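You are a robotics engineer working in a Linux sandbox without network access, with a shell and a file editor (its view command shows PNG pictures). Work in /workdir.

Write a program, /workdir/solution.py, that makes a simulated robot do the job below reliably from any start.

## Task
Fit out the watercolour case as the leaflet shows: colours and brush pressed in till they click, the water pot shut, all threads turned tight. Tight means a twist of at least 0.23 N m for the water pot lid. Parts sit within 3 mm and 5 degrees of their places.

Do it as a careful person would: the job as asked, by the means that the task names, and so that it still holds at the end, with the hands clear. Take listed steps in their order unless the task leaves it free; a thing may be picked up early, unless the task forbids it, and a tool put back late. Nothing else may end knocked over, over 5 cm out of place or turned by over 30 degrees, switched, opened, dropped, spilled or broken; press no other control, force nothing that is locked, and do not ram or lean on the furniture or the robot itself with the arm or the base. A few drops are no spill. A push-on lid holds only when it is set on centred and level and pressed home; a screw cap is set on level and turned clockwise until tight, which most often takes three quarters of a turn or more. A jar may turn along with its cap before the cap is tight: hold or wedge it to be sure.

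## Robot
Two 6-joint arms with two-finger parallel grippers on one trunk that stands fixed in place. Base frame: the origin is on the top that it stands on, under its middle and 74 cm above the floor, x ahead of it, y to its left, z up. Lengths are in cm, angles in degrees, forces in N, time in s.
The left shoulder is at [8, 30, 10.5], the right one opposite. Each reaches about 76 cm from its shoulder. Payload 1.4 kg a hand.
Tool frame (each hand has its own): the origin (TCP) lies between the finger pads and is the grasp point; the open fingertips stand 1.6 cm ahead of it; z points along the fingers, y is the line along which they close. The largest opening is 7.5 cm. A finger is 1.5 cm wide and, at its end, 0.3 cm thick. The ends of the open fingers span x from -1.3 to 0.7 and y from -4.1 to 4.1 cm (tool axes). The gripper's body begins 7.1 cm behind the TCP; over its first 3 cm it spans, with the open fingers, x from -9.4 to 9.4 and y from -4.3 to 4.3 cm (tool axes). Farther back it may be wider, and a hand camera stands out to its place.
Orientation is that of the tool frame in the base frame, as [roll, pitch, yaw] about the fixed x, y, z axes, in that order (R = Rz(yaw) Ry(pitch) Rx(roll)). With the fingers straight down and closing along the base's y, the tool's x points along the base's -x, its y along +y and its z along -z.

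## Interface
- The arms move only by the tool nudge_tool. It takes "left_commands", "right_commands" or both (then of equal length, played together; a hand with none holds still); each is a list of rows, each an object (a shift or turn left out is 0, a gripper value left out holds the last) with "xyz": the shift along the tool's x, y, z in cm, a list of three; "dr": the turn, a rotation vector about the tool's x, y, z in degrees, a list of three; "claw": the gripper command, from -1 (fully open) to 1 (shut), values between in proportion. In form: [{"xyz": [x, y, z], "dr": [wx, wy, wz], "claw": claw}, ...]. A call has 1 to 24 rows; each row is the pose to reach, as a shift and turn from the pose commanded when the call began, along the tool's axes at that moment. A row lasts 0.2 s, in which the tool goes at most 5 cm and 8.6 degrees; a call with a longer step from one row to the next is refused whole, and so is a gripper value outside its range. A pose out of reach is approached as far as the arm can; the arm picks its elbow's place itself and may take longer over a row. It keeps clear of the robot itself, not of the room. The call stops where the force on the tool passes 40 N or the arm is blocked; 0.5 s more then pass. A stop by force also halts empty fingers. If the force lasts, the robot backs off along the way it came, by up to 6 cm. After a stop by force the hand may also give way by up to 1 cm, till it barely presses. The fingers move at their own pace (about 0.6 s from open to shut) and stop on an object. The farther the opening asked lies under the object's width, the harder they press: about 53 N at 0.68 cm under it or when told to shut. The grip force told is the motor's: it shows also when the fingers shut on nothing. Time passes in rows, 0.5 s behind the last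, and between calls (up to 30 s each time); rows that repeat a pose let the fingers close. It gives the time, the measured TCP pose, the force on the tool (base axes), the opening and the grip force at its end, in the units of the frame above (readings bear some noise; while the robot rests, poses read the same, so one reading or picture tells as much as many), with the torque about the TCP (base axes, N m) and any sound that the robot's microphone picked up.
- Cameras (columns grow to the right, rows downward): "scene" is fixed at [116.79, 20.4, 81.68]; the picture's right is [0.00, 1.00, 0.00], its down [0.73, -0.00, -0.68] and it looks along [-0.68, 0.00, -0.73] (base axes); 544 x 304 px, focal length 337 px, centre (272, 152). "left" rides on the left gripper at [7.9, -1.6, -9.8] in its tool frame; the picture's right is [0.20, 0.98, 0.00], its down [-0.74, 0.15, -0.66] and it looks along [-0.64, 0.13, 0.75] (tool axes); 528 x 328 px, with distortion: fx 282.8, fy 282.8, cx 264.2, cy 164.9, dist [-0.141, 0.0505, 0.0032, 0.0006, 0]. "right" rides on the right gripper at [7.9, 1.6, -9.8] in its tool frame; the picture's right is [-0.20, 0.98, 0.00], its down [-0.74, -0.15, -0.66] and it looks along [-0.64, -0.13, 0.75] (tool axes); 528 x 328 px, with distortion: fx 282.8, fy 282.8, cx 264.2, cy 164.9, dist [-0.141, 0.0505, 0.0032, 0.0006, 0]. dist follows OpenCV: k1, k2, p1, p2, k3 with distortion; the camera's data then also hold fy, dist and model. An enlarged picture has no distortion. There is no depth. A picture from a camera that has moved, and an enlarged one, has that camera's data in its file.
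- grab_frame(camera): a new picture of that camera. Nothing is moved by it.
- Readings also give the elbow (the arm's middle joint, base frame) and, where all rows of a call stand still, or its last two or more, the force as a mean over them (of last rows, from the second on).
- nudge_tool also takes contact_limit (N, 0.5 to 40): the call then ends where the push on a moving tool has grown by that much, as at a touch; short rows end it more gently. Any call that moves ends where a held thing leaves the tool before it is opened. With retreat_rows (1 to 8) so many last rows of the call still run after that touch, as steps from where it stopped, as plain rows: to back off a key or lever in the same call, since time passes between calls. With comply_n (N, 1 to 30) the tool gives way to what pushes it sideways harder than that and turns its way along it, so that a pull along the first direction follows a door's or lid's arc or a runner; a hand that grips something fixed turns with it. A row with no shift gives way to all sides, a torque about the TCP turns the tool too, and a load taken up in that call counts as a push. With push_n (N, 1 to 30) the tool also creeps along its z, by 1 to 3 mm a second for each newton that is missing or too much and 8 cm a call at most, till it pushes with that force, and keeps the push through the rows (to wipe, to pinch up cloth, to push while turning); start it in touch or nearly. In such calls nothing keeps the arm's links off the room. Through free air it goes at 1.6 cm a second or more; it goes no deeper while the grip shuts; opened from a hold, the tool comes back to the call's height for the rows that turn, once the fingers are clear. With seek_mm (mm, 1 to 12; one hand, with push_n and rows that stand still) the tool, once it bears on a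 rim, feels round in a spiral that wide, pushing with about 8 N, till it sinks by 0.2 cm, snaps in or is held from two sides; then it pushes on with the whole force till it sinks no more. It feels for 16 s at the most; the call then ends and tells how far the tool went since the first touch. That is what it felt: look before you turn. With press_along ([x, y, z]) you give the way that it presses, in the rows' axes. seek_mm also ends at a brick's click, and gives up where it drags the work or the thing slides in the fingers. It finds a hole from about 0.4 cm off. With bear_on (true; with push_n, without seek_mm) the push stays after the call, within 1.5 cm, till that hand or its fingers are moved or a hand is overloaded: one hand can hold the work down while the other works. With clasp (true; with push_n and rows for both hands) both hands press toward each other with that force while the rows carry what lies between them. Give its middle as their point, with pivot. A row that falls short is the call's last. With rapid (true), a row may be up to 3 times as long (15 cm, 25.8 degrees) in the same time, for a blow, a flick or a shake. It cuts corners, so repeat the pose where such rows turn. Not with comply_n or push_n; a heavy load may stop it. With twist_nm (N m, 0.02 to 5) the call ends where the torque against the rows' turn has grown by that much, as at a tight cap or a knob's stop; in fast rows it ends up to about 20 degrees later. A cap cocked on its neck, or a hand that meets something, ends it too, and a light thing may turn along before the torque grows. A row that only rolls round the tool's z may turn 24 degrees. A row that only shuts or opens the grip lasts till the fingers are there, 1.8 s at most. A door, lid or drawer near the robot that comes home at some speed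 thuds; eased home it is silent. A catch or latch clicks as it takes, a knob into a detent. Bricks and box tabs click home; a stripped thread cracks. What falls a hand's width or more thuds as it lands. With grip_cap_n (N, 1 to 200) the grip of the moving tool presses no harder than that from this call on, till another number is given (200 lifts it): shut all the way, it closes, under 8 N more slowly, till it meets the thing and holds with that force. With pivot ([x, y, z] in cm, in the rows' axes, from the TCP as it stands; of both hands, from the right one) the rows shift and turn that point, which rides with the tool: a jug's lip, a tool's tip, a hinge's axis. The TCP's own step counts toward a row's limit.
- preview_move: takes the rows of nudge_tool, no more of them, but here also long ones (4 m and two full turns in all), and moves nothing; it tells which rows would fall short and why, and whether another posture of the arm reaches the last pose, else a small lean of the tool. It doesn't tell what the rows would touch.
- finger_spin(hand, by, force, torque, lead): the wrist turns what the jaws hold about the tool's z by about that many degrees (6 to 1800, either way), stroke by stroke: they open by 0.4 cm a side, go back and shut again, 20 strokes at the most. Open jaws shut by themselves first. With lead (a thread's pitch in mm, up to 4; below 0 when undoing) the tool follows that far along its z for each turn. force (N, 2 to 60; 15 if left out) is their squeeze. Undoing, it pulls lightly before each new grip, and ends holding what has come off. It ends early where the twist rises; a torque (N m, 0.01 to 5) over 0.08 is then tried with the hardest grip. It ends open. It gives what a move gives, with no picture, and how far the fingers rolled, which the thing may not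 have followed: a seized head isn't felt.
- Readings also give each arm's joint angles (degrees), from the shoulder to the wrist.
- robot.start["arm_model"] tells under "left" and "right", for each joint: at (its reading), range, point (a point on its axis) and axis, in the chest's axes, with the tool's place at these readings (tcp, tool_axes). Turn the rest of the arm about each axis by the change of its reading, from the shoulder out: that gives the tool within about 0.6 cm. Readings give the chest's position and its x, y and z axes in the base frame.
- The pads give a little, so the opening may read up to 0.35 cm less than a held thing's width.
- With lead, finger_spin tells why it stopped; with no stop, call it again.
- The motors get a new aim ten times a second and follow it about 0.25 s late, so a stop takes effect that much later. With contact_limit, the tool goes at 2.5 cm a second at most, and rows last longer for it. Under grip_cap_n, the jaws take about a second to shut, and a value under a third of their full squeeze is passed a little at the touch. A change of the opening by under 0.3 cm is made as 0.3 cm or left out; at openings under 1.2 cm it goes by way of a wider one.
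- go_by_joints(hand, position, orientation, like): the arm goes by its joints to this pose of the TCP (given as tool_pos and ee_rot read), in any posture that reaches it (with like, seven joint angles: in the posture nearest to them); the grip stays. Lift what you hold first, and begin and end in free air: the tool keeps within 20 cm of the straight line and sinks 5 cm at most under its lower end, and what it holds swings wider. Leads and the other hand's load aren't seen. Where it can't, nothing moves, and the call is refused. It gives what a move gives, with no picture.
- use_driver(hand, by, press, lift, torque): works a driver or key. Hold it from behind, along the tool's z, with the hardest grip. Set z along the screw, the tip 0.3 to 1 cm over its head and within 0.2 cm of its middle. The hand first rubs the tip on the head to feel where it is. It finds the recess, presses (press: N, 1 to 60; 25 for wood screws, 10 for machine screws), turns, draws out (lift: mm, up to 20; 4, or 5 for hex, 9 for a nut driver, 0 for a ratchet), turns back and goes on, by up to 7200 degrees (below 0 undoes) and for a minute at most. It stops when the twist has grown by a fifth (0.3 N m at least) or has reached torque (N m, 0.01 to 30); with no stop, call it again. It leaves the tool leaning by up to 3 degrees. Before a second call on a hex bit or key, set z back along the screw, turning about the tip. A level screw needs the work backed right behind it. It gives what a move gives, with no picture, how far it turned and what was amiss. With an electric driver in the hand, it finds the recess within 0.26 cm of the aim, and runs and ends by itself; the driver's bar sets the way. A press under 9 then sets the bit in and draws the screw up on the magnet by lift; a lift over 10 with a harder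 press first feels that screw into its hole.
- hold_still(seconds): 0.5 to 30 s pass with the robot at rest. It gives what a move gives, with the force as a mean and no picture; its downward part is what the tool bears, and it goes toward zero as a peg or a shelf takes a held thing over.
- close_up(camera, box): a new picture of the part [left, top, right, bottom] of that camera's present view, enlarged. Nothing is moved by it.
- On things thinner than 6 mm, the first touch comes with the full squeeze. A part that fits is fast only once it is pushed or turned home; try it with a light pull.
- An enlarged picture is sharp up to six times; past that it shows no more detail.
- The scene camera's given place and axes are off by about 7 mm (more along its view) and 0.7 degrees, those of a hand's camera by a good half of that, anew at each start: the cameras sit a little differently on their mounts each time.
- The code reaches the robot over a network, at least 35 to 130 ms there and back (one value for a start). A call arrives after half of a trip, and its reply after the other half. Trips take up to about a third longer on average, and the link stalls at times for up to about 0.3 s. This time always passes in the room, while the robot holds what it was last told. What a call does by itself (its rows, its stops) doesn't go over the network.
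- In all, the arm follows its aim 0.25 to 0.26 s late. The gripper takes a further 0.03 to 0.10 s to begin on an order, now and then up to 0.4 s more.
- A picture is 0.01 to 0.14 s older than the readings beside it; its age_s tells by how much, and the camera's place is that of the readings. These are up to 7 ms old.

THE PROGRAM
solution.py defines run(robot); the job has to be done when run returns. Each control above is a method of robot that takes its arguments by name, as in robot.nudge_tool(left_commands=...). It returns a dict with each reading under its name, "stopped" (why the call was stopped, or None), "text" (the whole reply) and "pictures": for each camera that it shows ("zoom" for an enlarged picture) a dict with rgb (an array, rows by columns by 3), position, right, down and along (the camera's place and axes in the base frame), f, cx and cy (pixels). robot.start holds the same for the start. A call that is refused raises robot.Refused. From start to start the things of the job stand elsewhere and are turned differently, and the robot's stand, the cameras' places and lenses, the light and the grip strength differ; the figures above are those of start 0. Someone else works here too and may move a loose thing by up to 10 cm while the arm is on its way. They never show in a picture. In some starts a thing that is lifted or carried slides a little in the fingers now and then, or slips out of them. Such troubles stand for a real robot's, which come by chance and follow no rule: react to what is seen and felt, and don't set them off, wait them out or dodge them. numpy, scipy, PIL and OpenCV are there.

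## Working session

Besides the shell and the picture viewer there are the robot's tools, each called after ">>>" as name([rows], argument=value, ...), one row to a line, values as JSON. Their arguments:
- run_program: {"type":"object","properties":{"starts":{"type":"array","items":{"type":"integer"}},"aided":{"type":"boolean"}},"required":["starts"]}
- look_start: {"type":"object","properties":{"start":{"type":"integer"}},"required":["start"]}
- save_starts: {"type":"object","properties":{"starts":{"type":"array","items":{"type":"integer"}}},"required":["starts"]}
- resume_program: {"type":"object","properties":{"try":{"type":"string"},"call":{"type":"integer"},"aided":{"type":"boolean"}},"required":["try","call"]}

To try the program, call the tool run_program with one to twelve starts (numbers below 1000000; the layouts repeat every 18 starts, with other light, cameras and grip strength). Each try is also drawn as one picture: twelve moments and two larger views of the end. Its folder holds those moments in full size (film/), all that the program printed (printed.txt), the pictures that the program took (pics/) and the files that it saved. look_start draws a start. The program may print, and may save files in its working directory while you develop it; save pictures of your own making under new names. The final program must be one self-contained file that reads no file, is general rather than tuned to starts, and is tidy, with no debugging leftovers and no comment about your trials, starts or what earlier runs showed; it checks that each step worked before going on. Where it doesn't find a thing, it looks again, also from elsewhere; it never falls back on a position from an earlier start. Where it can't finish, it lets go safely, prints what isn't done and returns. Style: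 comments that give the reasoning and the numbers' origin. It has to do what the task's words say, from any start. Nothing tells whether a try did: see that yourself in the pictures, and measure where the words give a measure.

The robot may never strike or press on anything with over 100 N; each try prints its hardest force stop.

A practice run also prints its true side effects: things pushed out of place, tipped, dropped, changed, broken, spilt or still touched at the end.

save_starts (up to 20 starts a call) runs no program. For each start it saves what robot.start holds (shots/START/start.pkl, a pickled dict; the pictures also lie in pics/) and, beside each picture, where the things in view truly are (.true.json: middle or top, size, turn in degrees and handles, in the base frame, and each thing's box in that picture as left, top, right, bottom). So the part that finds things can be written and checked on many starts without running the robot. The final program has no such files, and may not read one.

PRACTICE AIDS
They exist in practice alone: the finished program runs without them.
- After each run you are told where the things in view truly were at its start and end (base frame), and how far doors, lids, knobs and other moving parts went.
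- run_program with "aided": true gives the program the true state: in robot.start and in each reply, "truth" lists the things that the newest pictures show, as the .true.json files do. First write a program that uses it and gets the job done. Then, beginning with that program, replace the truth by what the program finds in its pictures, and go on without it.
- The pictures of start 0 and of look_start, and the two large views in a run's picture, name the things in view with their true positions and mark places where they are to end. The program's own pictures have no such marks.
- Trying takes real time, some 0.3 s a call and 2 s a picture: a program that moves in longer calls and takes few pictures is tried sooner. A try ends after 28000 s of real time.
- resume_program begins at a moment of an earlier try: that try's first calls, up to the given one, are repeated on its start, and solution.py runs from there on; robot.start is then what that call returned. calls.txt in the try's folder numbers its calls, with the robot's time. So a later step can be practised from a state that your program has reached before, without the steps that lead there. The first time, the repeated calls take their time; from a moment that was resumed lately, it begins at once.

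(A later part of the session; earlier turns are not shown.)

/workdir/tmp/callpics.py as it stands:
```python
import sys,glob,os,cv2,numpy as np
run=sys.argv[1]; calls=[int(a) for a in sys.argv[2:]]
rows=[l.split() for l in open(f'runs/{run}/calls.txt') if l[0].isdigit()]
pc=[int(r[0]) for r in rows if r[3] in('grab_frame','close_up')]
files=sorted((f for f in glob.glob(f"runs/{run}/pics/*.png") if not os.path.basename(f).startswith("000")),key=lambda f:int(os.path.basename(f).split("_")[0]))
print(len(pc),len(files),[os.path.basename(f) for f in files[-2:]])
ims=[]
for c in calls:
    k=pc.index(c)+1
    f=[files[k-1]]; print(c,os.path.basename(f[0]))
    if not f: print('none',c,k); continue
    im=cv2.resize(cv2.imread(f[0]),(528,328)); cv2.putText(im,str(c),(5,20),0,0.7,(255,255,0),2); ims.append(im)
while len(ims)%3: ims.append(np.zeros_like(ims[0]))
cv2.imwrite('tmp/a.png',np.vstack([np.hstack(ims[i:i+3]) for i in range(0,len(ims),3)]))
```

>>> run_program(starts=[900000,900001,900002,900003,900004,900005,900006,900007,900008,900009,900010,900011])

```text
start 900000: the program ran to its end; ended at 848 s after 620 calls; force stops 0; side effects: none; picture: runs/081_start900000/film.png
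truly, at the start (base frame, cm): watercolour case middle [46.6, 30.1, 1.5], turned 45.0 degrees; water pot middle [57.9, 46.5, 2.2], turned 51.0 degrees; watercolour block middle [51.6, 10.6, 0.8], turned 32.0 degrees; watercolour block middle [34.1, 2.2, 0.8], turned 56.0 degrees; watercolour block middle [24.4, 10.3, 0.8], turned 75.0 degrees; watercolour block middle [68.8, 44.0, 0.8], turned 57.0 degrees; watercolour block middle [18.4, 20.9, 0.8], turned 61.0 degrees; watercolour block middle [81.0, 39.8, 0.8], turned 73.0 degrees; watercolour block middle [35.4, 13.5, 0.8], turned 72.0 degrees; watercolour block middle [27.0, 16.9, 0.8], turned 21.0 degrees; watercolour block middle [64.9, 30.8, 0.8], turned 37.0 degrees; watercolour block middle [29.0, -5.3, 0.8], turned 57.0 degrees; water pot lid middle [59.9, 59.4, 0.7], turned -116.0 degrees; travel brush middle [45.1, 46.8, 1.8], turned 47.0 degrees; brush rest middle [44.6, 46.3, 0.9], turned 47.0 degrees; watercolour leaflet middle [29.2, 56.3, 13.3], turned 39.0 degrees
truly, at the end (base frame, cm): watercolour case middle [42.8, 29.1, 1.5], turned 45.0 degrees; water pot middle [48.1, 38.1, 3.8], turned 95.0 degrees; watercolour block middle [31.9, 24.5, 1.9], turned 45.0 degrees; watercolour block middle [34.7, 27.3, 1.9], turned -135.0 degrees; watercolour block middle [37.5, 30.1, 1.9], turned -135.0 degrees; watercolour block middle [40.2, 32.8, 1.9], turned 45.0 degrees; watercolour block middle [43.0, 35.6, 1.9], turned -135.0 degrees; watercolour block middle [35.6, 20.9, 1.9], turned -135.0 degrees; watercolour block middle [38.4, 23.6, 1.9], turned -135.0 degrees; watercolour block middle [41.1, 26.4, 1.9], turned 45.0 degrees; watercolour block middle [43.9, 29.1, 1.9], turned 45.0 degrees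; watercolour block middle [46.6, 31.9, 1.9], turned 45.0 degrees; water pot lid middle [48.1, 38.1, 5.9], turned 74.0 degrees; travel brush middle [46.6, 25.1, 2.7], turned 45.0 degrees; watercolour leaflet middle [29.2, 56.3, 13.3], turned 39.0 degrees; brush rest middle [44.7, 46.3, 0.9], turned 47.0 degrees
seat_pot: the shut pot doesn't go into its place
All parts are in place.

start 900001: the program ran to its end; ended at 669 s after 514 calls; force stops 0; side effects: none; picture: runs/081_start900001/film.png
truly, at the start (base frame, cm): watercolour case middle [43.5, -33.6, 1.5], turned -60.0 degrees; water pot middle [67.0, -37.1, 2.2], turned -19.0 degrees; watercolour block middle [26.6, -23.1, 0.8], turned -65.0 degrees; watercolour block middle [27.3, -4.5, 0.8], turned -16.0 degrees; watercolour block middle [26.6, -11.5, 0.8], turned -40.0 degrees; watercolour block middle [50.1, -62.4, 0.8], turned -26.0 degrees; watercolour block middle [45.3, -11.9, 0.8], turned -53.0 degrees; watercolour block middle [58.9, -52.1, 0.8], turned -37.0 degrees; watercolour block middle [21.4, -31.7, 0.8], turned -26.0 degrees; watercolour block middle [31.1, -15.1, 0.8], turned -52.0 degrees; watercolour block middle [39.8, -50.9, 0.8], turned -73.0 degrees; watercolour block middle [14.9, -27.8, 0.8], turned -68.0 degrees; water pot lid middle [65.6, -55.1, 0.7], turned 152.0 degrees; travel brush middle [52.8, -22.3, 1.8], turned -46.0 degrees; etching press drive gear middle [44.0, 36.9, 7.0], turned to 0.0 degrees (shut 0.0, open 360.0); etching press roller middle [59.1, 52.0, 16.3], turned to 0.0 degrees (shut 0.0, open 360.0)
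truly, at the end (base frame, cm): watercolour case middle [43.4, -33.6, 1.5], turned -60.0 degrees; water pot middle [50.8, -41.0, 3.8], turned 23.0 degrees; watercolour block middle [41.7, -22.0, 1.9], turned -59.0 degrees; watercolour block middle [43.7, -25.4, 1.9], turned -59.0 degrees; watercolour block middle [45.7, -28.7, 1.9], turned 120.0 degrees; watercolour block middle [47.6, -32.1, 1.9], turned -60.0 degrees; watercolour block middle [49.6, -35.4, 1.9], turned -59.0 degrees; watercolour block middle [37.2, -24.6, 1.9], turned -60.0 degrees; watercolour block middle [39.2, -28.0, 1.9], turned -60.0 degrees; watercolour block middle [41.2, -31.4, 1.9], turned -60.0 degrees; watercolour block middle [43.2, -34.7, 1.9], turned -59.0 degrees; watercolour block middle [45.1, -38.1, 1.9], turned 120.0 degrees; water pot lid middle [50.8, -41.0, 5.9], turned -44.0 degrees; travel brush middle [38.6, -36.4, 2.7], turned -60.0 degrees; etching press drive gear middle [44.0, 36.9, 7.0], turned to 0.0 degrees (shut 0.0, open 360.0)
truly, parts that move: etching press drive gear turns from 0 (shut) to 360 (open) degrees: 0 at the start, 0 to 0 on the way, 0 at the end; etching press roller turns from 0 (shut) to 360 (open) degrees: 0 at the start, 0 to 0 on the way, 0 at the end
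All parts are in place.

start 900002: the program ran to its end; ended at 917 s after 700 calls; force stops 0; side effects: none; picture: runs/081_start900002/film.png
truly, at the start (base frame, cm): watercolour case middle [46.8, 27.6, 1.5], turned 29.0 degrees; water pot middle [67.9, 35.3, 2.2], turned 46.0 degrees; watercolour block middle [35.3, 10.6, 0.8], turned 15.0 degrees; watercolour block middle [12.9, 11.9, 0.8], turned 89.0 degrees; watercolour block middle [24.3, 11.7, 0.8], turned 57.0 degrees; watercolour block middle [73.1, 40.8, 0.8], turned 48.0 degrees; watercolour block middle [72.3, 56.2, 0.8], turned 70.0 degrees; watercolour block middle [47.8, 6.5, 0.8], turned 33.0 degrees; watercolour block middle [28.3, 16.2, 0.8], turned 72.0 degrees; watercolour block middle [59.9, 42.0, 0.8], turned 66.0 degrees; watercolour block middle [16.2, 6.7, 0.8], turned 15.0 degrees; water pot lid middle [68.3, 50.9, 0.7], turned -130.0 degrees; travel brush middle [39.2, 40.3, 1.8], turned 49.0 degrees; brush rest middle [38.8, 39.8, 0.9], turned 49.0 degrees; watercolour leaflet middle [31.5, 54.6, 13.3], turned 48.0 degrees
truly, at the end (base frame, cm): watercolour case middle [46.7, 27.6, 1.5], turned 29.0 degrees; water pot middle [54.3, 34.8, 3.8], turned 94.0 degrees; watercolour block middle [35.0, 26.1, 1.9], turned 28.0 degrees; watercolour block middle [38.4, 28.0, 1.9], turned -151.0 degrees; watercolour block middle [41.8, 29.9, 1.9], turned -151.0 degrees; watercolour block middle [45.2, 31.8, 1.9], turned 29.0 degrees; watercolour block middle [48.6, 33.7, 1.9], turned 29.0 degrees; watercolour block middle [37.5, 21.6, 1.9], turned 28.0 degrees; watercolour block middle [40.9, 23.5, 1.9], turned 28.0 degrees; watercolour block middle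 [44.3, 25.4, 1.9], turned -151.0 degrees; watercolour block middle [47.7, 27.3, 1.9], turned 29.0 degrees; watercolour block middle [51.1, 29.2, 1.9], turned -151.0 degrees; water pot lid middle [54.3, 34.8, 5.9], turned 28.0 degrees; travel brush middle [49.2, 22.6, 2.7], turned 29.0 degrees; watercolour leaflet middle [29.3, 57.4, 13.3], turned 40.0 degrees; brush rest middle [38.8, 39.8, 0.9], turned 49.0 degrees
truly, parts that move: etching press drive gear turns from 0 (shut) to 360 (open) degrees: 0 at the start, 0 to 0 on the way, 0 at the end
All parts are in place.

start 900003: the program ran to its end; ended at 772 s after 598 calls; force stops 0; side effects: none; picture: runs/081_start900003/film.png
truly, at the start (base frame, cm): watercolour case middle [43.7, -32.4, 1.5], turned -38.0 degrees; water pot middle [61.6, -29.9, 2.2], turned -56.0 degrees; watercolour block middle [25.0, -39.3, 0.8], turned -52.0 degrees; watercolour block middle [14.2, -17.4, 0.8], turned -64.0 degrees; watercolour block middle [26.5, -5.3, 0.8], turned -68.0 degrees; watercolour block middle [60.6, -47.8, 0.8], turned -29.0 degrees; watercolour block middle [36.5, -8.6, 0.8], turned -70.0 degrees; watercolour block middle [73.4, -51.2, 0.8], turned -77.0 degrees; watercolour block middle [23.8, -16.4, 0.8], turned -47.0 degrees; watercolour block middle [31.5, -17.1, 0.8], turned -44.0 degrees; watercolour block middle [42.7, -50.0, 0.8], turned -93.0 degrees; watercolour block middle [21.5, -23.2, 0.8], turned -63.0 degrees; water pot lid middle [65.2, -57.7, 0.7], turned 155.0 degrees; travel brush middle [52.7, -18.3, 1.8], turned -19.0 degrees; etching press drive gear middle [44.0, 36.9, 7.0], turned to 0.0 degrees (shut 0.0, open 360.0); watercolour leaflet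 middle [62.2, -4.5, 13.3], turned -45.0 degrees
truly, at the end (base frame, cm): watercolour case middle [43.7, -32.4, 1.5], turned -38.0 degrees; water pot middle [53.3, -36.6, 3.8], turned -107.0 degrees; watercolour block middle [37.8, -22.2, 1.9], turned -37.0 degrees; watercolour block middle [40.9, -24.6, 1.9], turned -37.0 degrees; watercolour block middle [44.0, -27.0, 1.9], turned 142.0 degrees; watercolour block middle [47.0, -29.4, 1.9], turned -38.0 degrees; watercolour block middle [50.1, -31.8, 1.9], turned 142.0 degrees; watercolour block middle [34.6, -26.3, 1.9], turned -38.0 degrees; watercolour block middle [37.7, -28.7, 1.9], turned -38.0 degrees; watercolour block middle [40.8, -31.1, 1.9], turned -38.0 degrees; watercolour block middle [43.8, -33.5, 1.9], turned -38.0 degrees; watercolour block middle [46.9, -35.9, 1.9], turned -37.0 degrees; water pot lid middle [53.3, -36.6, 5.9], turned -74.0 degrees; travel brush middle [40.1, -36.7, 2.7], turned -37.0 degrees; etching press drive gear middle [44.0, 36.9, 7.0], turned to 0.0 degrees (shut 0.0, open 360.0)
truly, parts that move: etching press drive gear turns from 0 (shut) to 360 (open) degrees: 0 at the start, 0 to 0 on the way, 0 at the end; etching press roller turns from 0 (shut) to 360 (open) degrees: 0 at the start, 0 to 0 on the way, 0 at the end
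click_in: the brown doesn't go into its place
All parts are in place.

start 900004: the program ran to its end; ended at 666 s after 517 calls; force stops 0; side effects: none; picture: runs/081_start900004/film.png
truly, at the start (base frame, cm): watercolour case middle [41.1, -40.9, 1.5], turned -48.0 degrees; water pot middle [62.4, -45.9, 2.2], turned -58.0 degrees; watercolour block middle [25.2, -27.8, 0.8], turned -57.0 degrees; watercolour block middle [19.5, -13.4, 0.8], turned -46.0 degrees; watercolour block middle [22.0, -17.1, 0.8], turned -20.0 degrees; watercolour block middle [46.0, -62.8, 0.8], turned -50.0 degrees; watercolour block middle [35.2, -18.6, 0.8], turned -35.0 degrees; watercolour block middle [63.8, -66.5, 0.8], turned -70.0 degrees; watercolour block middle [14.9, -35.7, 0.8], turned -18.0 degrees; watercolour block middle [31.0, -25.0, 0.8], turned -40.0 degrees; watercolour block middle [42.2, -60.3, 0.8], turned -46.0 degrees; watercolour block middle [15.8, -24.7, 0.8], turned -99.0 degrees; water pot lid middle [65.6, -55.9, 0.7], turned 170.0 degrees; travel brush middle [44.6, -27.9, 1.8], turned -40.0 degrees; etching press drive gear middle [44.0, 29.8, 7.0], turned to 0.0 degrees (shut 0.0, open 360.0); etching press roller middle [59.1, 45.0, 16.3], turned to 0.0 degrees (shut 0.0, open 360.0)
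truly, at the end (base frame, cm): watercolour case middle [41.0, -40.9, 1.5], turned -48.0 degrees; water pot middle [49.8, -46.6, 3.8], turned 16.0 degrees; watercolour block middle [37.0, -29.8, 1.9], turned -48.0 degrees; watercolour block middle [39.6, -32.7, 1.9], turned -48.0 degrees; watercolour block middle [42.2, -35.6, 1.9], turned -48.0 degrees; watercolour block middle [44.8, -38.5, 1.9], turned -48.0 degrees; watercolour block middle [47.4, -41.4, 1.9], turned -48.0 degrees; watercolour block middle [33.1, -33.3, 1.9], turned -48.0 degrees; watercolour block middle [35.7, -36.2, 1.9], turned 132.0 degrees; watercolour block middle [38.3, -39.1, 1.9], turned -48.0 degrees; watercolour block middle [41.0, -42.0, 1.9], turned -48.0 degrees; watercolour block middle [43.6, -44.9, 1.9], turned 131.0 degrees; water pot lid middle [49.8, -46.6, 5.9], turned 43.0 degrees; travel brush middle [36.7, -44.5, 2.7], turned -48.0 degrees; etching press drive gear middle [44.0, 29.8, 7.0], turned to 0.0 degrees (shut 0.0, open 360.0); brush rest middle [44.1, -27.5, 0.9], turned -40.0 degrees
truly, parts that move: etching press drive gear turns from 0 (shut) to 360 (open) degrees: 0 at the start, 0 to 0 on the way, 0 at the end; etching press roller turns from 0 (shut) to 360 (open) degrees: 0 at the start, 0 to 0 on the way, 0 at the end
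All parts are in place.

start 900005: the program ran to its end; ended at 1265 s after 842 calls; force stops 0; side effects: none; picture: runs/081_start900005/film.png
truly, at the start (base frame, cm): watercolour case middle [48.5, 29.7, 1.5], turned 40.0 degrees; water pot middle [58.8, 47.7, 2.2], turned 28.0 degrees; watercolour block middle [51.0, 12.9, 0.8], turned 36.0 degrees; watercolour block middle [18.1, 7.3, 0.8], turned 45.0 degrees; watercolour block middle [20.7, 11.7, 0.8], turned 61.0 degrees; watercolour block middle [71.9, 38.3, 0.8], turned 57.0 degrees; watercolour block middle [25.3, 15.3, 0.8], turned 31.0 degrees; watercolour block middle [74.6, 44.7, 0.8], turned 67.0 degrees; watercolour block middle [46.8, 7.1, 0.8], turned 46.0 degrees; watercolour block middle [37.6, 11.0, 0.8], turned 32.0 degrees; watercolour block middle [62.9, 21.7, 0.8], turned 51.0 degrees; watercolour block middle [40.8, 3.4, 0.8], turned 66.0 degrees; water pot lid middle [65.6, 40.7, 0.7], turned -142.0 degrees; travel brush middle [40.4, 38.6, 1.8], turned 37.0 degrees; brush rest middle [39.8, 38.2, 0.9], turned 37.0 degrees; watercolour leaflet middle [30.6, 54.8, 13.3], turned 35.0 degrees
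truly, at the end (base frame, cm): watercolour case middle [48.5, 29.7, 1.5], turned 40.0 degrees; water pot middle [54.6, 38.2, 3.8], turned -21.0 degrees; watercolour block middle [37.3, 26.1, 1.9], turned 39.0 degrees; watercolour block middle [40.3, 28.6, 1.9], turned -140.0 degrees; watercolour block middle [43.3, 31.1, 1.9], turned -140.0 degrees; watercolour block middle [46.2, 33.6, 1.9], turned 40.0 degrees; watercolour block middle [49.2, 36.1, 1.9], turned 40.0 degrees; watercolour block middle [40.6, 22.1, 1.9], turned 40.0 degrees; watercolour block middle [43.6, 24.6, 1.9], turned 40.0 degrees; watercolour block middle [46.6, 27.1, 1.9], turned 39.0 degrees; watercolour block middle [49.6, 29.6, 1.9], turned 40.0 degrees; watercolour block middle [52.6, 32.1, 1.9], turned 39.0 degrees; water pot lid middle [54.6, 38.2, 5.9], turned -86.0 degrees; travel brush middle [51.9, 25.3, 2.7], turned 40.0 degrees; watercolour leaflet middle [30.6, 54.8, 13.3], turned 35.0 degrees; brush rest middle [39.9, 38.2, 0.9], turned 36.0 degrees
click_in: the yellow doesn't click
All parts are in place.

start 900006: the program ran to its end; ended at 674 s after 523 calls; force stops 0; side effects: none; picture: runs/081_start900006/film.png
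truly, at the start (base frame, cm): watercolour case middle [21.7, -20.0, 1.5], turned -98.0 degrees; water pot middle [29.8, -39.8, 2.2], turned -81.0 degrees; watercolour block middle [15.0, 3.2, 0.8], turned -118.0 degrees; watercolour block middle [24.5, 17.4, 0.8], turned -44.0 degrees; watercolour block middle [15.7, -2.2, 0.8], turned -82.0 degrees; watercolour block middle [35.4, 2.3, 0.8], turned -117.0 degrees; watercolour block middle [17.1, 10.1, 0.8], turned -63.0 degrees; watercolour block middle [22.7, 1.4, 0.8], turned -105.0 degrees; watercolour block middle [20.1, -38.9, 0.8], turned -125.0 degrees; watercolour block middle [9.1, 2.3, 0.8], turned -69.0 degrees; water pot lid middle [32.4, -47.0, 0.7], turned 118.0 degrees; travel brush middle [34.0, -25.8, 1.8], turned -90.0 degrees; watercolour leaflet middle [51.5, -22.2, 13.3], turned -87.0 degrees; brush rest middle [34.0, -25.2, 0.9], turned -90.0 degrees; etching press drive gear middle [72.2, 30.0, 7.0], turned to 0.0 degrees (shut 0.0, open 360.0)
truly, at the end (base frame, cm): watercolour case middle [21.7, -20.1, 1.5], turned -98.0 degrees; water pot middle [22.8, -30.5, 3.8], turned 134.0 degrees; watercolour block middle [27.5, -9.9, 1.9], turned -98.0 degrees; watercolour block middle [27.0, -13.8, 1.9], turned 82.0 degrees; watercolour block middle [26.4, -17.6, 1.9], turned -98.0 degrees; watercolour block middle [25.9, -21.5, 1.9], turned 82.0 degrees; watercolour block middle [25.4, -25.4, 1.9], turned 81.0 degrees; watercolour block middle [22.4, -9.2, 1.9], turned 82.0 degrees; watercolour block middle [21.8, -13.0, 1.9], turned -98.0 degrees; watercolour block middle [21.3, -16.9, 1.9], turned 82.0 degrees; watercolour block middle [20.8, -20.8, 1.9], turned -98.0 degrees; watercolour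 block middle [20.2, -24.6, 1.9], turned -98.0 degrees; water pot lid middle [22.8, -30.5, 5.9], turned -74.0 degrees; travel brush middle [16.1, -19.2, 2.7], turned -99.0 degrees; brush rest middle [34.0, -25.2, 0.9], turned -90.0 degrees; watercolour leaflet middle [51.5, -22.2, 13.3], turned -87.0 degrees
truly, parts that move: etching press drive gear turns from 0 (shut) to 360 (open) degrees: 0 at the start, 0 to 0 on the way, 0 at the end
All parts are in place.

start 900007: the program ran to its end; ended at 823 s after 614 calls; force stops 0; side effects: none; picture: runs/081_start900007/film.png
truly, at the start (base frame, cm): watercolour case middle [22.2, -19.7, 1.5], turned -98.0 degrees; water pot middle [35.4, -39.1, 2.2], turned -98.0 degrees; watercolour block middle [7.5, -4.0, 0.8], turned -130.0 degrees; watercolour block middle [34.0, 17.5, 0.8], turned -55.0 degrees; watercolour block middle [34.2, 10.8, 0.8], turned -60.0 degrees; watercolour block middle [28.7, -38.0, 0.8], turned -57.0 degrees; watercolour block middle [31.1, 1.4, 0.8], turned -54.0 degrees; watercolour block middle [9.6, -42.8, 0.8], turned -84.0 degrees; watercolour block middle [18.0, 0.0, 0.8], turned -74.0 degrees; watercolour block middle [23.6, 4.6, 0.8], turned -110.0 degrees; watercolour block middle [18.9, -42.2, 0.8], turned -122.0 degrees; watercolour block middle [24.2, 17.3, 0.8], turned -114.0 degrees; water pot lid middle [35.4, -49.2, 0.7], turned 81.0 degrees; travel brush middle [38.3, -19.5, 1.8], turned -107.0 degrees; brush rest middle [38.5, -18.9, 0.9], turned -107.0 degrees; watercolour leaflet middle [55.3, -7.6, 13.3], turned -89.0 degrees
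truly, at the end (base frame, cm): watercolour case middle [21.9, -19.8, 1.5], turned -98.0 degrees; water pot middle [23.1, -30.3, 3.8], turned 56.0 degrees; watercolour block middle [27.8, -9.7, 1.9], turned 82.0 degrees; watercolour block middle [27.3, -13.5, 1.9], turned -100.0 degrees; watercolour block middle [26.7, -17.4, 1.9], turned 82.0 degrees; watercolour block middle [26.2, -21.2, 1.9], turned 82.0 degrees; watercolour block middle [25.6, -25.1, 1.9], turned 82.0 degrees; watercolour block middle [22.6, -8.9, 1.9], turned 83.0 degrees; watercolour block middle [22.1, -12.8, 1.9], turned -97.0 degrees; watercolour block middle [21.6, -16.7, 1.9], turned 83.0 degrees; watercolour block middle [21.0, -20.5, 1.9], turned -98.0 degrees; watercolour block middle [20.5, -24.4, 1.9], turned -97.0 degrees; water pot lid middle [23.1, -30.3, 5.9], turned 145.0 degrees; travel brush middle [16.4, -18.9, 2.7], turned -98.0 degrees; brush rest middle [38.5, -18.9, 0.9], turned -107.0 degrees; watercolour leaflet middle [55.3, -7.6, 13.3], turned -89.0 degrees
truly, parts that move: etching press drive gear turns from 0 (shut) to 360 (open) degrees: 0 at the start, 0 to 0 on the way, 0 at the end
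All parts are in place.

start 900008: the program ran to its end; ended at 938 s after 681 calls; force stops 0; side effects: none; picture: runs/081_start900008/film.png
truly, at the start (base frame, cm): watercolour case middle [47.9, 31.9, 1.5], turned 35.0 degrees; water pot middle [56.3, 54.5, 2.2], turned 58.0 degrees; watercolour block middle [36.8, 14.4, 0.8], turned 3.0 degrees; watercolour block middle [14.9, 17.3, 0.8], turned 23.0 degrees; watercolour block middle [26.0, 36.4, 0.8], turned 18.0 degrees; watercolour block middle [66.2, 52.6, 0.8], turned 82.0 degrees; watercolour block middle [21.1, 20.9, 0.8], turned 47.0 degrees; watercolour block middle [73.3, 39.1, 0.8], turned 61.0 degrees; watercolour block middle [42.5, 8.4, 0.8], turned 58.0 degrees; watercolour block middle [65.6, 45.9, 0.8], turned 12.0 degrees; watercolour block middle [29.1, 12.4, 0.8], turned 6.0 degrees; water pot lid middle [57.3, 63.8, 0.7], turned -150.0 degrees; travel brush middle [36.0, 50.4, 1.8], turned 60.0 degrees; brush rest middle [35.7, 49.8, 0.9], turned 60.0 degrees; watercolour leaflet middle [28.5, 65.7, 13.3], turned 44.0 degrees
truly, at the end (base frame, cm): watercolour case middle [47.8, 31.9, 1.5], turned 35.0 degrees; water pot middle [54.6, 39.8, 3.8], turned 133.0 degrees; watercolour block middle [36.4, 29.3, 1.9], turned 35.0 degrees; watercolour block middle [39.5, 31.5, 1.9], turned 35.0 degrees; watercolour block middle [42.7, 33.8, 1.9], turned 35.0 degrees; watercolour block middle [45.9, 36.0, 1.9], turned 35.0 degrees; watercolour block middle [49.1, 38.2, 1.9], turned -146.0 degrees; watercolour block middle [39.3, 25.0, 1.9], turned -145.0 degrees; watercolour block middle [42.5, 27.3, 1.9], turned 35.0 degrees; watercolour block middle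 [45.7, 29.5, 1.9], turned 34.0 degrees; watercolour block middle [48.9, 31.7, 1.9], turned -146.0 degrees; watercolour block middle [52.1, 34.0, 1.9], turned 35.0 degrees; water pot lid middle [54.6, 39.8, 5.9], turned 67.0 degrees; travel brush middle [51.0, 27.3, 2.7], turned 35.0 degrees; brush rest middle [35.7, 49.8, 0.9], turned 60.0 degrees; watercolour leaflet middle [28.5, 65.7, 13.3], turned 44.0 degrees
truly, parts that move: etching press drive gear turns from 0 (shut) to 360 (open) degrees: 0 at the start, 0 to 0 on the way, 0 at the end
click_in: the blue doesn't go into its place
All parts are in place.

start 900009: the program ran to its end; ended at 846 s after 648 calls; force stops 1, the hardest at 40 N; side effects: none; picture: runs/081_start900009/film.png
truly, at the start (base frame, cm): watercolour case middle [48.9, 27.3, 1.5], turned 48.0 degrees; water pot middle [54.6, 51.4, 2.2], turned 39.0 degrees; watercolour block middle [43.9, 6.7, 0.8], turned 20.0 degrees; watercolour block middle [15.2, 11.2, 0.8], turned 96.0 degrees; watercolour block middle [33.7, 12.3, 0.8], turned 56.0 degrees; watercolour block middle [68.1, 47.1, 0.8], turned 25.0 degrees; watercolour block middle [20.3, 18.7, 0.8], turned 38.0 degrees; watercolour block middle [78.1, 44.1, 0.8], turned 79.0 degrees; watercolour block middle [21.9, 9.7, 0.8], turned 19.0 degrees; watercolour block middle [29.6, 19.6, 0.8], turned 38.0 degrees; watercolour block middle [58.7, 42.4, 0.8], turned 37.0 degrees; watercolour block middle [32.2, 0.6, 0.8], turned 26.0 degrees; water pot lid middle [61.0, 55.1, 0.7], turned -118.0 degrees; travel brush middle [43.9, 42.8, 1.8], turned 42.0 degrees; watercolour leaflet middle [29.7, 52.8, 13.3], turned 55.0 degrees; etching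 press bed middle [-25.5, 59.4, 11.4], slid to 0.0 (shut 0.0, open 38.0)
truly, at the end (base frame, cm): watercolour case middle [48.8, 27.4, 1.5], turned 49.0 degrees; water pot middle [53.5, 36.7, 3.8], turned 36.0 degrees; watercolour block middle [38.3, 22.1, 1.9], turned 49.0 degrees; watercolour block middle [40.9, 25.0, 1.9], turned -131.0 degrees; watercolour block middle [43.5, 27.9, 1.9], turned -132.0 degrees; watercolour block middle [46.1, 30.9, 1.9], turned 49.0 degrees; watercolour block middle [48.6, 33.8, 1.9], turned 49.0 degrees; watercolour block middle [42.2, 18.7, 1.9], turned -132.0 degrees; watercolour block middle [44.8, 21.6, 1.9], turned 48.0 degrees; watercolour block middle [47.4, 24.5, 1.9], turned 49.0 degrees; watercolour block middle [50.0, 27.4, 1.9], turned 49.0 degrees; watercolour block middle [52.5, 30.4, 1.9], turned 49.0 degrees; water pot lid middle [53.5, 36.7, 5.9], turned 91.0 degrees; travel brush middle [52.9, 23.6, 2.7], turned 49.0 degrees; watercolour leaflet middle [27.1, 55.2, 13.3], turned 47.0 degrees; brush rest middle [43.4, 42.4, 0.9], turned 42.0 degrees
truly, parts that move: etching press bed slides from 0 (shut) to 380 (open) mm: 0 at the start, 0 to 0 on the way, 0 at the end; etching press drive gear turns from 0 (shut) to 360 (open) degrees: 0 at the start, 0 to 0 on the way, 0 at the end
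click_in: the hand met something: stopped in row 2 (left hand): the force on the tool passed its limit at 40 N (the readings are from after the stop); the commanded pose is now the measured one
All parts are in place.

start 900010: the program ran to its end; ended at 663 s after 485 calls; force stops 0; side effects: none; picture: runs/081_start900010/film.png
truly, at the start (base frame, cm): watercolour case middle [21.6, -17.0, 1.5], turned -98.0 degrees; water pot middle [29.6, -38.1, 2.2], turned -82.0 degrees; watercolour block middle [13.3, 1.9, 0.8], turned -84.0 degrees; watercolour block middle [33.0, 16.5, 0.8], turned -46.0 degrees; watercolour block middle [37.1, -4.1, 0.8], turned -85.0 degrees; watercolour block middle [11.9, -46.4, 0.8], turned -63.0 degrees; watercolour block middle [34.5, 8.0, 0.8], turned -118.0 degrees; watercolour block middle [19.6, -56.1, 0.8], turned -66.0 degrees; watercolour block middle [9.0, 6.6, 0.8], turned -57.0 degrees; watercolour block middle [19.8, 5.8, 0.8], turned -61.0 degrees; watercolour block middle [22.7, -41.1, 0.8], turned -115.0 degrees; watercolour block middle [17.5, 11.5, 0.8], turned -127.0 degrees; water pot lid middle [32.4, -49.4, 0.7], turned 117.0 degrees; travel brush middle [35.2, -18.2, 1.8], turned -95.0 degrees; watercolour leaflet middle [54.0, -12.3, 13.3], turned -95.0 degrees; etching press drive gear middle [72.2, 30.0, 7.0], turned to 0.0 degrees (shut 0.0, open 360.0)
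truly, at the end (base frame, cm): watercolour case middle [21.6, -17.1, 1.5], turned -98.0 degrees; water pot middle [22.7, -27.4, 3.8], turned 64.0 degrees; watercolour block middle [27.4, -6.8, 1.9], turned -97.0 degrees; watercolour block middle [26.9, -10.7, 1.9], turned -98.0 degrees; watercolour block middle [26.4, -14.6, 1.9], turned -98.0 degrees; watercolour block middle [25.8, -18.4, 1.9], turned 83.0 degrees; watercolour block middle [25.3, -22.3, 1.9], turned -98.0 degrees; watercolour block middle [22.2, -6.1, 1.9], turned 82.0 degrees; watercolour block middle [21.7, -10.0, 1.9], turned -97.0 degrees; watercolour block middle [21.2, -13.9, 1.9], turned -98.0 degrees; watercolour block middle [20.7, -17.7, 1.9], turned 82.0 degrees; watercolour block middle [20.2, -21.6, 1.9], turned -97.0 degrees; water pot lid middle [22.7, -27.4, 5.9], turned -119.0 degrees; travel brush middle [16.0, -16.2, 2.7], turned -98.0 degrees; brush rest middle [35.2, -17.6, 0.9], turned -95.0 degrees; watercolour leaflet middle [54.0, -12.3, 13.3], turned -95.0 degrees
truly, parts that move: etching press drive gear turns from 0 (shut) to 360 (open) degrees: 0 at the start, 0 to 0 on the way, 0 at the end
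click_in: the blue doesn't go into its place
All parts are in place.

start 900011: the program ran to its end; ended at 744 s after 537 calls; force stops 0; side effects: none; picture: runs/081_start900011/film.png
truly, at the start (base frame, cm): watercolour case middle [43.0, -34.1, 1.5], turned -41.0 degrees; water pot middle [62.8, -44.4, 2.2], turned -38.0 degrees; watercolour block middle [26.0, -26.5, 0.8], turned -85.0 degrees; watercolour block middle [23.2, -5.6, 0.8], turned -24.0 degrees; watercolour block middle [40.6, -14.2, 0.8], turned -12.0 degrees; watercolour block middle [57.0, -53.2, 0.8], turned -23.0 degrees; watercolour block middle [24.3, -19.5, 0.8], turned -69.0 degrees; watercolour block middle [63.7, -62.2, 0.8], turned -7.0 degrees; watercolour block middle [21.2, -15.0, 0.8], turned -62.0 degrees; watercolour block middle [31.5, -17.3, 0.8], turned -86.0 degrees; watercolour block middle [56.0, -46.0, 0.8], turned -46.0 degrees; watercolour block middle [13.8, -10.7, 0.8], turned -24.0 degrees; water pot lid middle [71.3, -42.5, 0.7], turned 140.0 degrees; travel brush middle [56.8, -30.6, 1.8], turned -55.0 degrees; etching press drive gear middle [44.0, 36.9, 7.0], turned to 0.0 degrees (shut 0.0, open 360.0); etching press roller middle [59.1, 52.0, 16.3], turned to 0.0 degrees (shut 0.0, open 360.0)
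truly, at the end (base frame, cm): watercolour case middle [38.3, -42.1, 1.5], turned -40.0 degrees; water pot middle [47.8, -46.6, 3.8], turned 109.0 degrees; watercolour block middle [32.9, -31.7, 1.9], turned -40.0 degrees; watercolour block middle [35.8, -34.2, 1.9], turned 140.0 degrees; watercolour block middle [38.8, -36.7, 1.9], turned -40.0 degrees; watercolour block middle [41.8, -39.2, 1.9], turned -40.0 degrees; watercolour block middle [44.8, -41.8, 1.9], turned -41.0 degrees; watercolour block middle [29.5, -35.6, 1.9], turned 140.0 degrees; watercolour block middle [32.5, -38.2, 1.9], turned -40.0 degrees; watercolour block middle [35.5, -40.7, 1.9], turned 140.0 degrees; watercolour block middle [38.4, -43.2, 1.9], turned -41.0 degrees; watercolour block middle [41.4, -45.7, 1.9], turned 140.0 degrees; water pot lid middle [47.8, -46.6, 5.9], turned -24.0 degrees; travel brush middle [34.6, -46.3, 2.7], turned -40.0 degrees; etching press drive gear middle [44.0, 36.9, 7.0], turned to 0.0 degrees (shut 0.0, open 360.0)
truly, parts that move: etching press drive gear turns from 0 (shut) to 360 (open) degrees: 0 at the start, 0 to 0 on the way, 0 at the end; etching press roller turns from 0 (shut) to 360 (open) degrees: 0 at the start, 0 to 0 on the way, 0 at the end
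click_in: the red doesn't go into its place
All parts are in place.
```

```bash
cd /workdir && r=081_start900009; grep -n go_by runs/$r/calls.txt; for n in $(grep go_by runs/$r/calls.txt | tail -n +3 | cut -d' ' -f1); do echo "--- $n"; sed -n "$((n-16)),$((n+5))p" runs/$r/calls.txt | paste - - -; done
```

```text
16:16 4.8 s go_by_joints
18:18 7.7 s go_by_joints
58:58 73.4 s go_by_joints
349:349 421.7 s go_by_joints
386:386 477.9 s go_by_joints
389:389 482.6 s go_by_joints
401:401 499.1 s go_by_joints
--- 58
42 57.3 s nudge_tool	43 58.1 s nudge_tool	44 58.1 s preview_move
45 58.1 s grab_frame	46 59.5 s nudge_tool	47 60.5 s nudge_tool
48 61.4 s nudge_tool	49 62.5 s nudge_tool	50 63.5 s nudge_tool
51 64.9 s nudge_tool	52 67.6 s nudge_tool	53 67.7 s preview_move
54 67.7 s grab_frame	55 69.1 s nudge_tool	56 70.1 s nudge_tool
57 72.6 s hold_still	58 73.4 s go_by_joints	59 74.5 s nudge_tool
60 75.5 s nudge_tool	61 76.5 s nudge_tool	62 77.4 s nudge_tool
63 78.4 s nudge_tool		
--- 349
333 401.5 s nudge_tool	334 402.5 s nudge_tool	335 403.4 s nudge_tool
336 403.5 s grab_frame	337 404.7 s nudge_tool	338 405.6 s nudge_tool
339 405.7 s grab_frame	340 407.1 s nudge_tool	341 409.4 s nudge_tool
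342 410.4 s nudge_tool	343 411.4 s nudge_tool	344 412.3 s nudge_tool
345 413.2 s nudge_tool	346 414.6 s nudge_tool	347 418.4 s nudge_tool
348 420.9 s hold_still	349 421.7 s go_by_joints	350 421.8 s preview_move
351 421.8 s grab_frame	352 423.0 s nudge_tool	353 424.6 s nudge_tool
354 428.2 s nudge_tool		
--- 386
370 457.1 s nudge_tool	371 458.1 s nudge_tool	372 459.0 s nudge_tool
373 460.0 s nudge_tool	374 460.9 s nudge_tool	375 462.5 s nudge_tool
376 465.9 s nudge_tool	377 467.2 s nudge_tool	378 469.0 s nudge_tool
379 469.1 s grab_frame	380 472.5 s nudge_tool	381 472.7 s preview_move
382 474.0 s nudge_tool	383 475.0 s nudge_tool	384 476.1 s nudge_tool
385 477.1 s hold_still	386 477.9 s go_by_joints	387 479.2 s nudge_tool
388 481.8 s hold_still	389 482.6 s go_by_joints	390 485.8 s nudge_tool
391 485.8 s grab_frame		
--- 389
373 460.0 s nudge_tool	374 460.9 s nudge_tool	375 462.5 s nudge_tool
376 465.9 s nudge_tool	377 467.2 s nudge_tool	378 469.0 s nudge_tool
379 469.1 s grab_frame	380 472.5 s nudge_tool	381 472.7 s preview_move
382 474.0 s nudge_tool	383 475.0 s nudge_tool	384 476.1 s nudge_tool
385 477.1 s hold_still	386 477.9 s go_by_joints	387 479.2 s nudge_tool
388 481.8 s hold_still	389 482.6 s go_by_joints	390 485.8 s nudge_tool
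391 485.8 s grab_frame	392 489.4 s nudge_tool	393 489.4 s preview_move
394 490.6 s nudge_tool		
--- 401
385 477.1 s hold_still	386 477.9 s go_by_joints	387 479.2 s nudge_tool
388 481.8 s hold_still	389 482.6 s go_by_joints	390 485.8 s nudge_tool
391 485.8 s grab_frame	392 489.4 s nudge_tool	393 489.4 s preview_move
394 490.6 s nudge_tool	395 491.5 s nudge_tool	396 492.7 s nudge_tool
397 493.6 s nudge_tool	398 494.6 s nudge_tool	399 495.7 s nudge_tool
400 498.3 s hold_still	401 499.1 s go_by_joints	402 500.0 s nudge_tool
403 501.0 s nudge_tool	404 501.9 s nudge_tool	405 503.3 s nudge_tool
406 507.1 s nudge_tool		
```

```bash
cd /workdir && r=081_start900009; sed -n 352,392p runs/$r/calls.txt | paste - - - -; ./py tmp/callpics.py $r 351 $(awk '$4=="grab_frame" && $1>351 && $1<=420 {print $1}' runs/$r/calls.txt | head -8); ls runs/$r/film
```

```text
352 423.0 s nudge_tool	353 424.6 s nudge_tool	354 428.2 s nudge_tool	355 429.8 s nudge_tool
356 435.5 s nudge_tool	357 437.8 s nudge_tool	358 437.9 s preview_move	359 437.9 s grab_frame
360 439.1 s nudge_tool	361 440.1 s nudge_tool	362 441.1 s nudge_tool	363 442.6 s nudge_tool
364 446.2 s nudge_tool	365 447.7 s nudge_tool	366 453.3 s nudge_tool	367 455.6 s nudge_tool
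368 455.7 s preview_move	369 455.7 s grab_frame	370 457.1 s nudge_tool	371 458.1 s nudge_tool
372 459.0 s nudge_tool	373 460.0 s nudge_tool	374 460.9 s nudge_tool	375 462.5 s nudge_tool
376 465.9 s nudge_tool	377 467.2 s nudge_tool	378 469.0 s nudge_tool	379 469.1 s grab_frame
380 472.5 s nudge_tool	381 472.7 s preview_move	382 474.0 s nudge_tool	383 475.0 s nudge_tool
384 476.1 s nudge_tool	385 477.1 s hold_still	386 477.9 s go_by_joints	387 479.2 s nudge_tool
388 481.8 s hold_still	389 482.6 s go_by_joints	390 485.8 s nudge_tool	391 485.8 s grab_frame
392 489.4 s nudge_tool			
103 103 ['691_left.png', '698_left.png']
351 389_left.png
359 398_left.png
369 409_left.png
379 419_left.png
391 432_left.png
408 450_left.png
415 457_left.png
00_0s.png
01_31s.png
02_68s.png
03_91s.png
04_144s.png
05_198s.png
06_279s.png
07_384s.png
08_530s.png
09_623s.png
10_733s.png
11_846s.png
```

View /workdir/tmp/a.png

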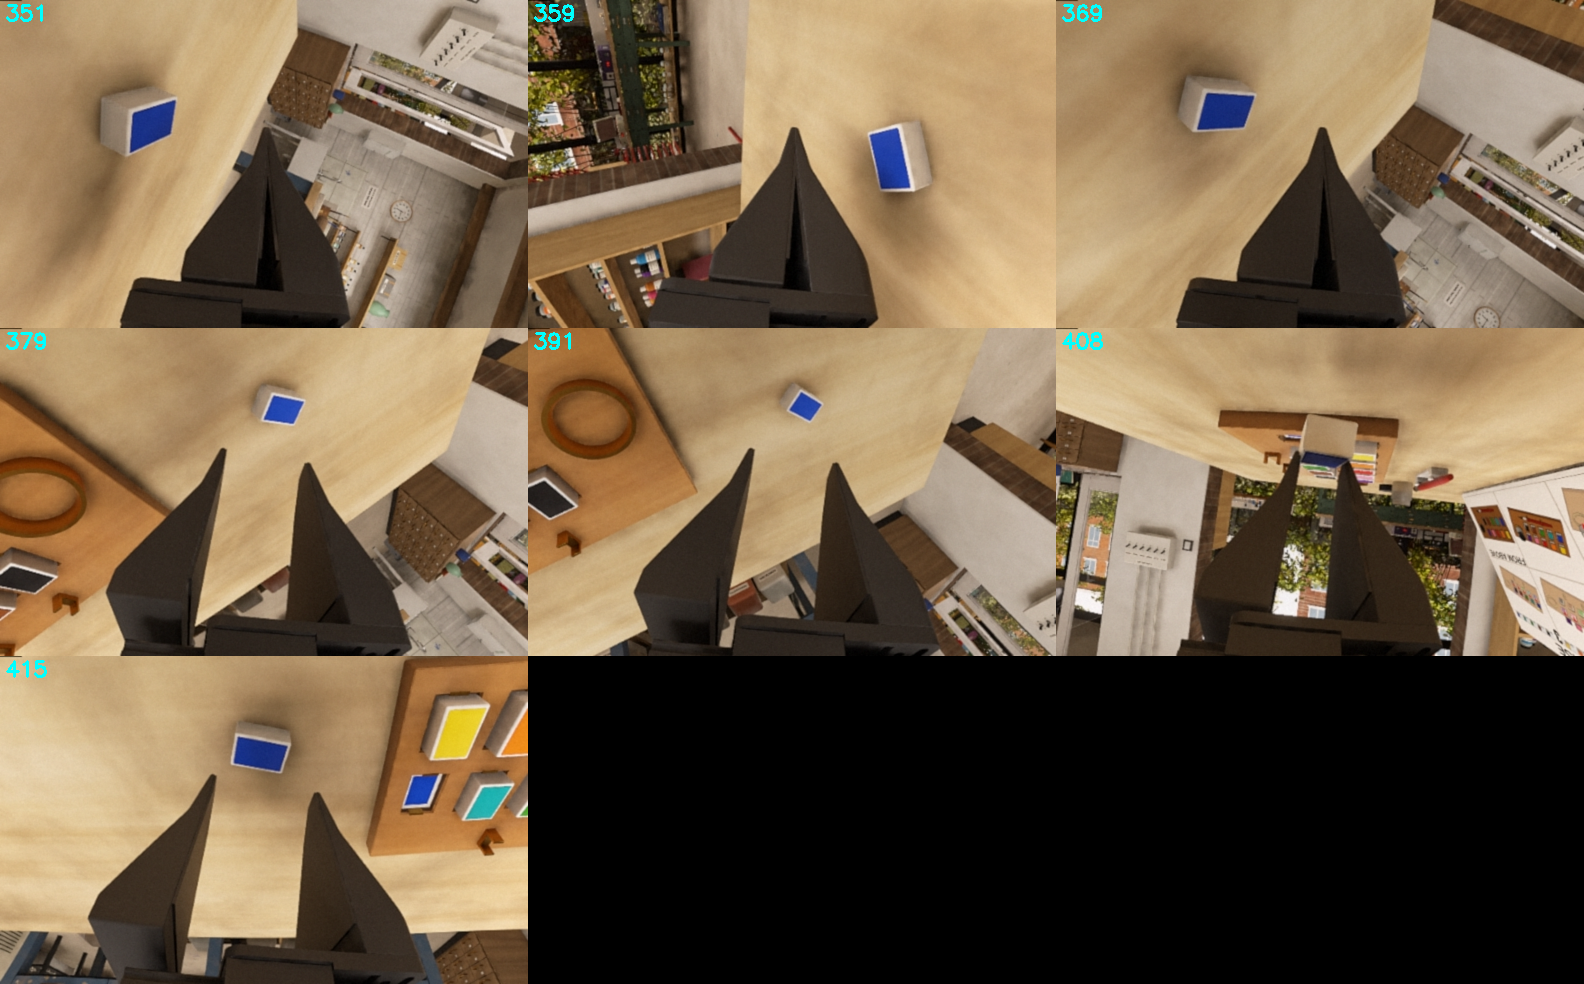

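```bash
cd /workdir && cmp solution.py tmp/final_v3.py && cat > solution.py <<'EOF'
def run(robot):
    print(robot.start["text"][:1500])
EOF
```

```text
(no output)
```

>>> resume_program(try="081_start900009", call=384)

```text
start 900009: the program ran to its end; ended at 476 s after 0 calls; force stops 1, the hardest at 40 N; side effects: none; picture: runs/082_start900009/film.png
truly, at the start (base frame, cm): watercolour case middle [48.9, 27.3, 1.5], turned 48.0 degrees; water pot middle [54.6, 51.4, 2.2], turned 39.0 degrees; watercolour block middle [43.9, 6.7, 0.8], turned 20.0 degrees; watercolour block middle [15.2, 11.2, 0.8], turned 96.0 degrees; watercolour block middle [33.7, 12.3, 0.8], turned 56.0 degrees; watercolour block middle [68.1, 47.1, 0.8], turned 25.0 degrees; watercolour block middle [20.3, 18.7, 0.8], turned 38.0 degrees; watercolour block middle [78.1, 44.1, 0.8], turned 79.0 degrees; watercolour block middle [21.9, 9.7, 0.8], turned 19.0 degrees; watercolour block middle [29.6, 19.6, 0.8], turned 38.0 degrees; watercolour block middle [58.7, 42.4, 0.8], turned 37.0 degrees; watercolour block middle [32.2, 0.6, 0.8], turned 26.0 degrees; water pot lid middle [61.0, 55.1, 0.7], turned -118.0 degrees; travel brush middle [43.9, 42.8, 1.8], turned 42.0 degrees; watercolour leaflet middle [29.7, 52.8, 13.3], turned 55.0 degrees; etching press bed middle [-25.5, 59.4, 11.4], slid to 0.0 (shut 0.0, open 38.0)
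truly, at the end (base frame, cm): watercolour case middle [48.8, 27.3, 1.5], turned 49.0 degrees; water pot middle [54.6, 51.4, 2.2], turned 39.0 degrees; watercolour block middle [38.3, 22.1, 1.9], turned 49.0 degrees; watercolour block middle [40.9, 25.0, 1.9], turned -131.0 degrees; watercolour block middle [43.4, 27.9, 1.9], turned -132.0 degrees; watercolour block middle [46.0, 30.8, 1.9], turned 49.0 degrees; watercolour block middle [48.6, 33.8, 1.9], turned 49.0 degrees; watercolour block middle [67.9, 43.8, 0.8], turned 92.0 degrees; watercolour block middle [44.8, 21.6, 1.9], turned 48.0 degrees; watercolour block middle [47.3, 24.5, 1.9], turned 49.0 degrees; watercolour block middle [49.9, 27.4, 1.9], turned 49.0 degrees; watercolour block middle [52.5, 30.3, 1.9], turned 49.0 degrees; water pot lid middle [61.0, 55.1, 0.7], turned -118.0 degrees; travel brush middle [43.9, 42.8, 1.8], turned 42.0 degrees; watercolour leaflet middle [27.1, 55.2, 13.3], turned 47.0 degrees
truly, parts that move: etching press bed slides from 0 (shut) to 380 (open) mm: 0 at the start, 0 to 0 on the way, 0 at the end; etching press drive gear turns from 0 (shut) to 360 (open) degrees: 0 at the start, 0 to 0 on the way, 0 at the end
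t: 476.1
left_tool_pos: [67.09, 43.36, 1.63]
left_ee_rot: [178.6, 43.4, -179.7]
left_wrist_force: [-1.5, -0.2, 1.3]
left_moment: [0.06, 0.04, 0.01]
left_gripper_width: 3.77
left_finger_force: 0.0
left_joint angles: [-13.7, 57.5, 0.0, 52.1, 27.6, 82.2, -9.8]
left_elbow: [29.6, 35.7, 24.7]
right_tool_pos: [24.24, -30.38, 17.65]
right_ee_rot: [-179.1, 13.3, 179.5]
right_wrist_force: [0.4, -1.2, 1.1]
right_moment: [-0.02, -0.01, 0.03]
right_gripper_width: 7.51
right_finger_force: 0.1
right_joint angles: [-0.3, -20.6, 0.0, 108.6, 78.7, 91.0, 0.2]
right_elbow: [-1.31, -29.98, 35.2]
left joints allow a turn about the tool's z of: [110.0, -130.0]
chest position: [-0.02, -0.0, 10.52]
chest axes: [[1.0, 0.0, 0.0001], [0.0, 1.0, 0.0], [-0.0001, 0.0, 1.0]]
stops so far: 1, the hardest at 40 N
stopped in row 2 (left hand): the force on the tool passed its limit at 40 N (the readings are from after the stop); the commanded pose is now the measured one
```

```bash
cd /workdir && cp tmp/final_v3.py solution.py && ls -d runs/082* 
```

```text
runs/082_start900009
```

```bash
cd /workdir && cmp solution.py tmp/final_v3.py && cmp solution.py runs/081_start900009/solution.py && echo "solution.py is the tested build" && wc -l solution.py && grep -n -i -E "DEBUG|open\(|pickle|truth|imwrite|\.save\(|start [0-9]|trial|earlier run" solution.py; grep -n "print(" solution.py; sed -n 1,40p solution.py
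```

```text
solution.py is the tested build
2315 solution.py
2286:                print(f"{step.__name__}: {trouble}")
2300:        print("Not done: the case was not found, so nothing is fitted.")
2312:        print("Not done: a part has come unclicked.")
2314:        print("Not done: the pot's lid is not on tight.")
2315:    print("Not in place: " + ", ".join(undone) if undone else "All parts are in place.")
"""Fit out the watercolour case.

The fixed camera gives a rough map. The arm nearer to the case then calibrates itself on the
pattern of the case's wells, and does the job in the leaflet's order: it presses in the colours and
the brush till they click, screws the lid on the pot, tightens it while the other hand holds the
pot, and stands the pot in its ring. Each part is found anew with the hand's camera just before it
is taken, and is looked at in the fingers before it is set down.
"""
import contextlib
import itertools

import cv2
import numpy as np
from scipy.ndimage import gaussian_filter1d, map_coordinates
from scipy.optimize import least_squares
from scipy.spatial.transform import Rotation

# ======================================================================================
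# Geometry. Lengths are in cm, angles in degrees; a pose is a 4x4 matrix, and most of the
# helpers also take stacks of them.
# ======================================================================================

inv, norm = np.linalg.inv, np.linalg.norm
UP = np.array([0.0, 0.0, 1.0])


class Trouble(Exception):
    """A step did not work; the message says which."""


def rot(axis, angle):
    """Rotation about the x, y or z axis (0, 1, 2)."""
    c, s = np.cos(np.radians(angle)), np.sin(np.radians(angle))
    i, j = (axis + 1) % 3, (axis + 2) % 3
    R = np.zeros(np.shape(angle) + (3, 3))
    R[..., axis, axis] = 1
    R[..., i, i], R[..., j, j], R[..., j, i], R[..., i, j] = c, c, s, -s
    return R
```

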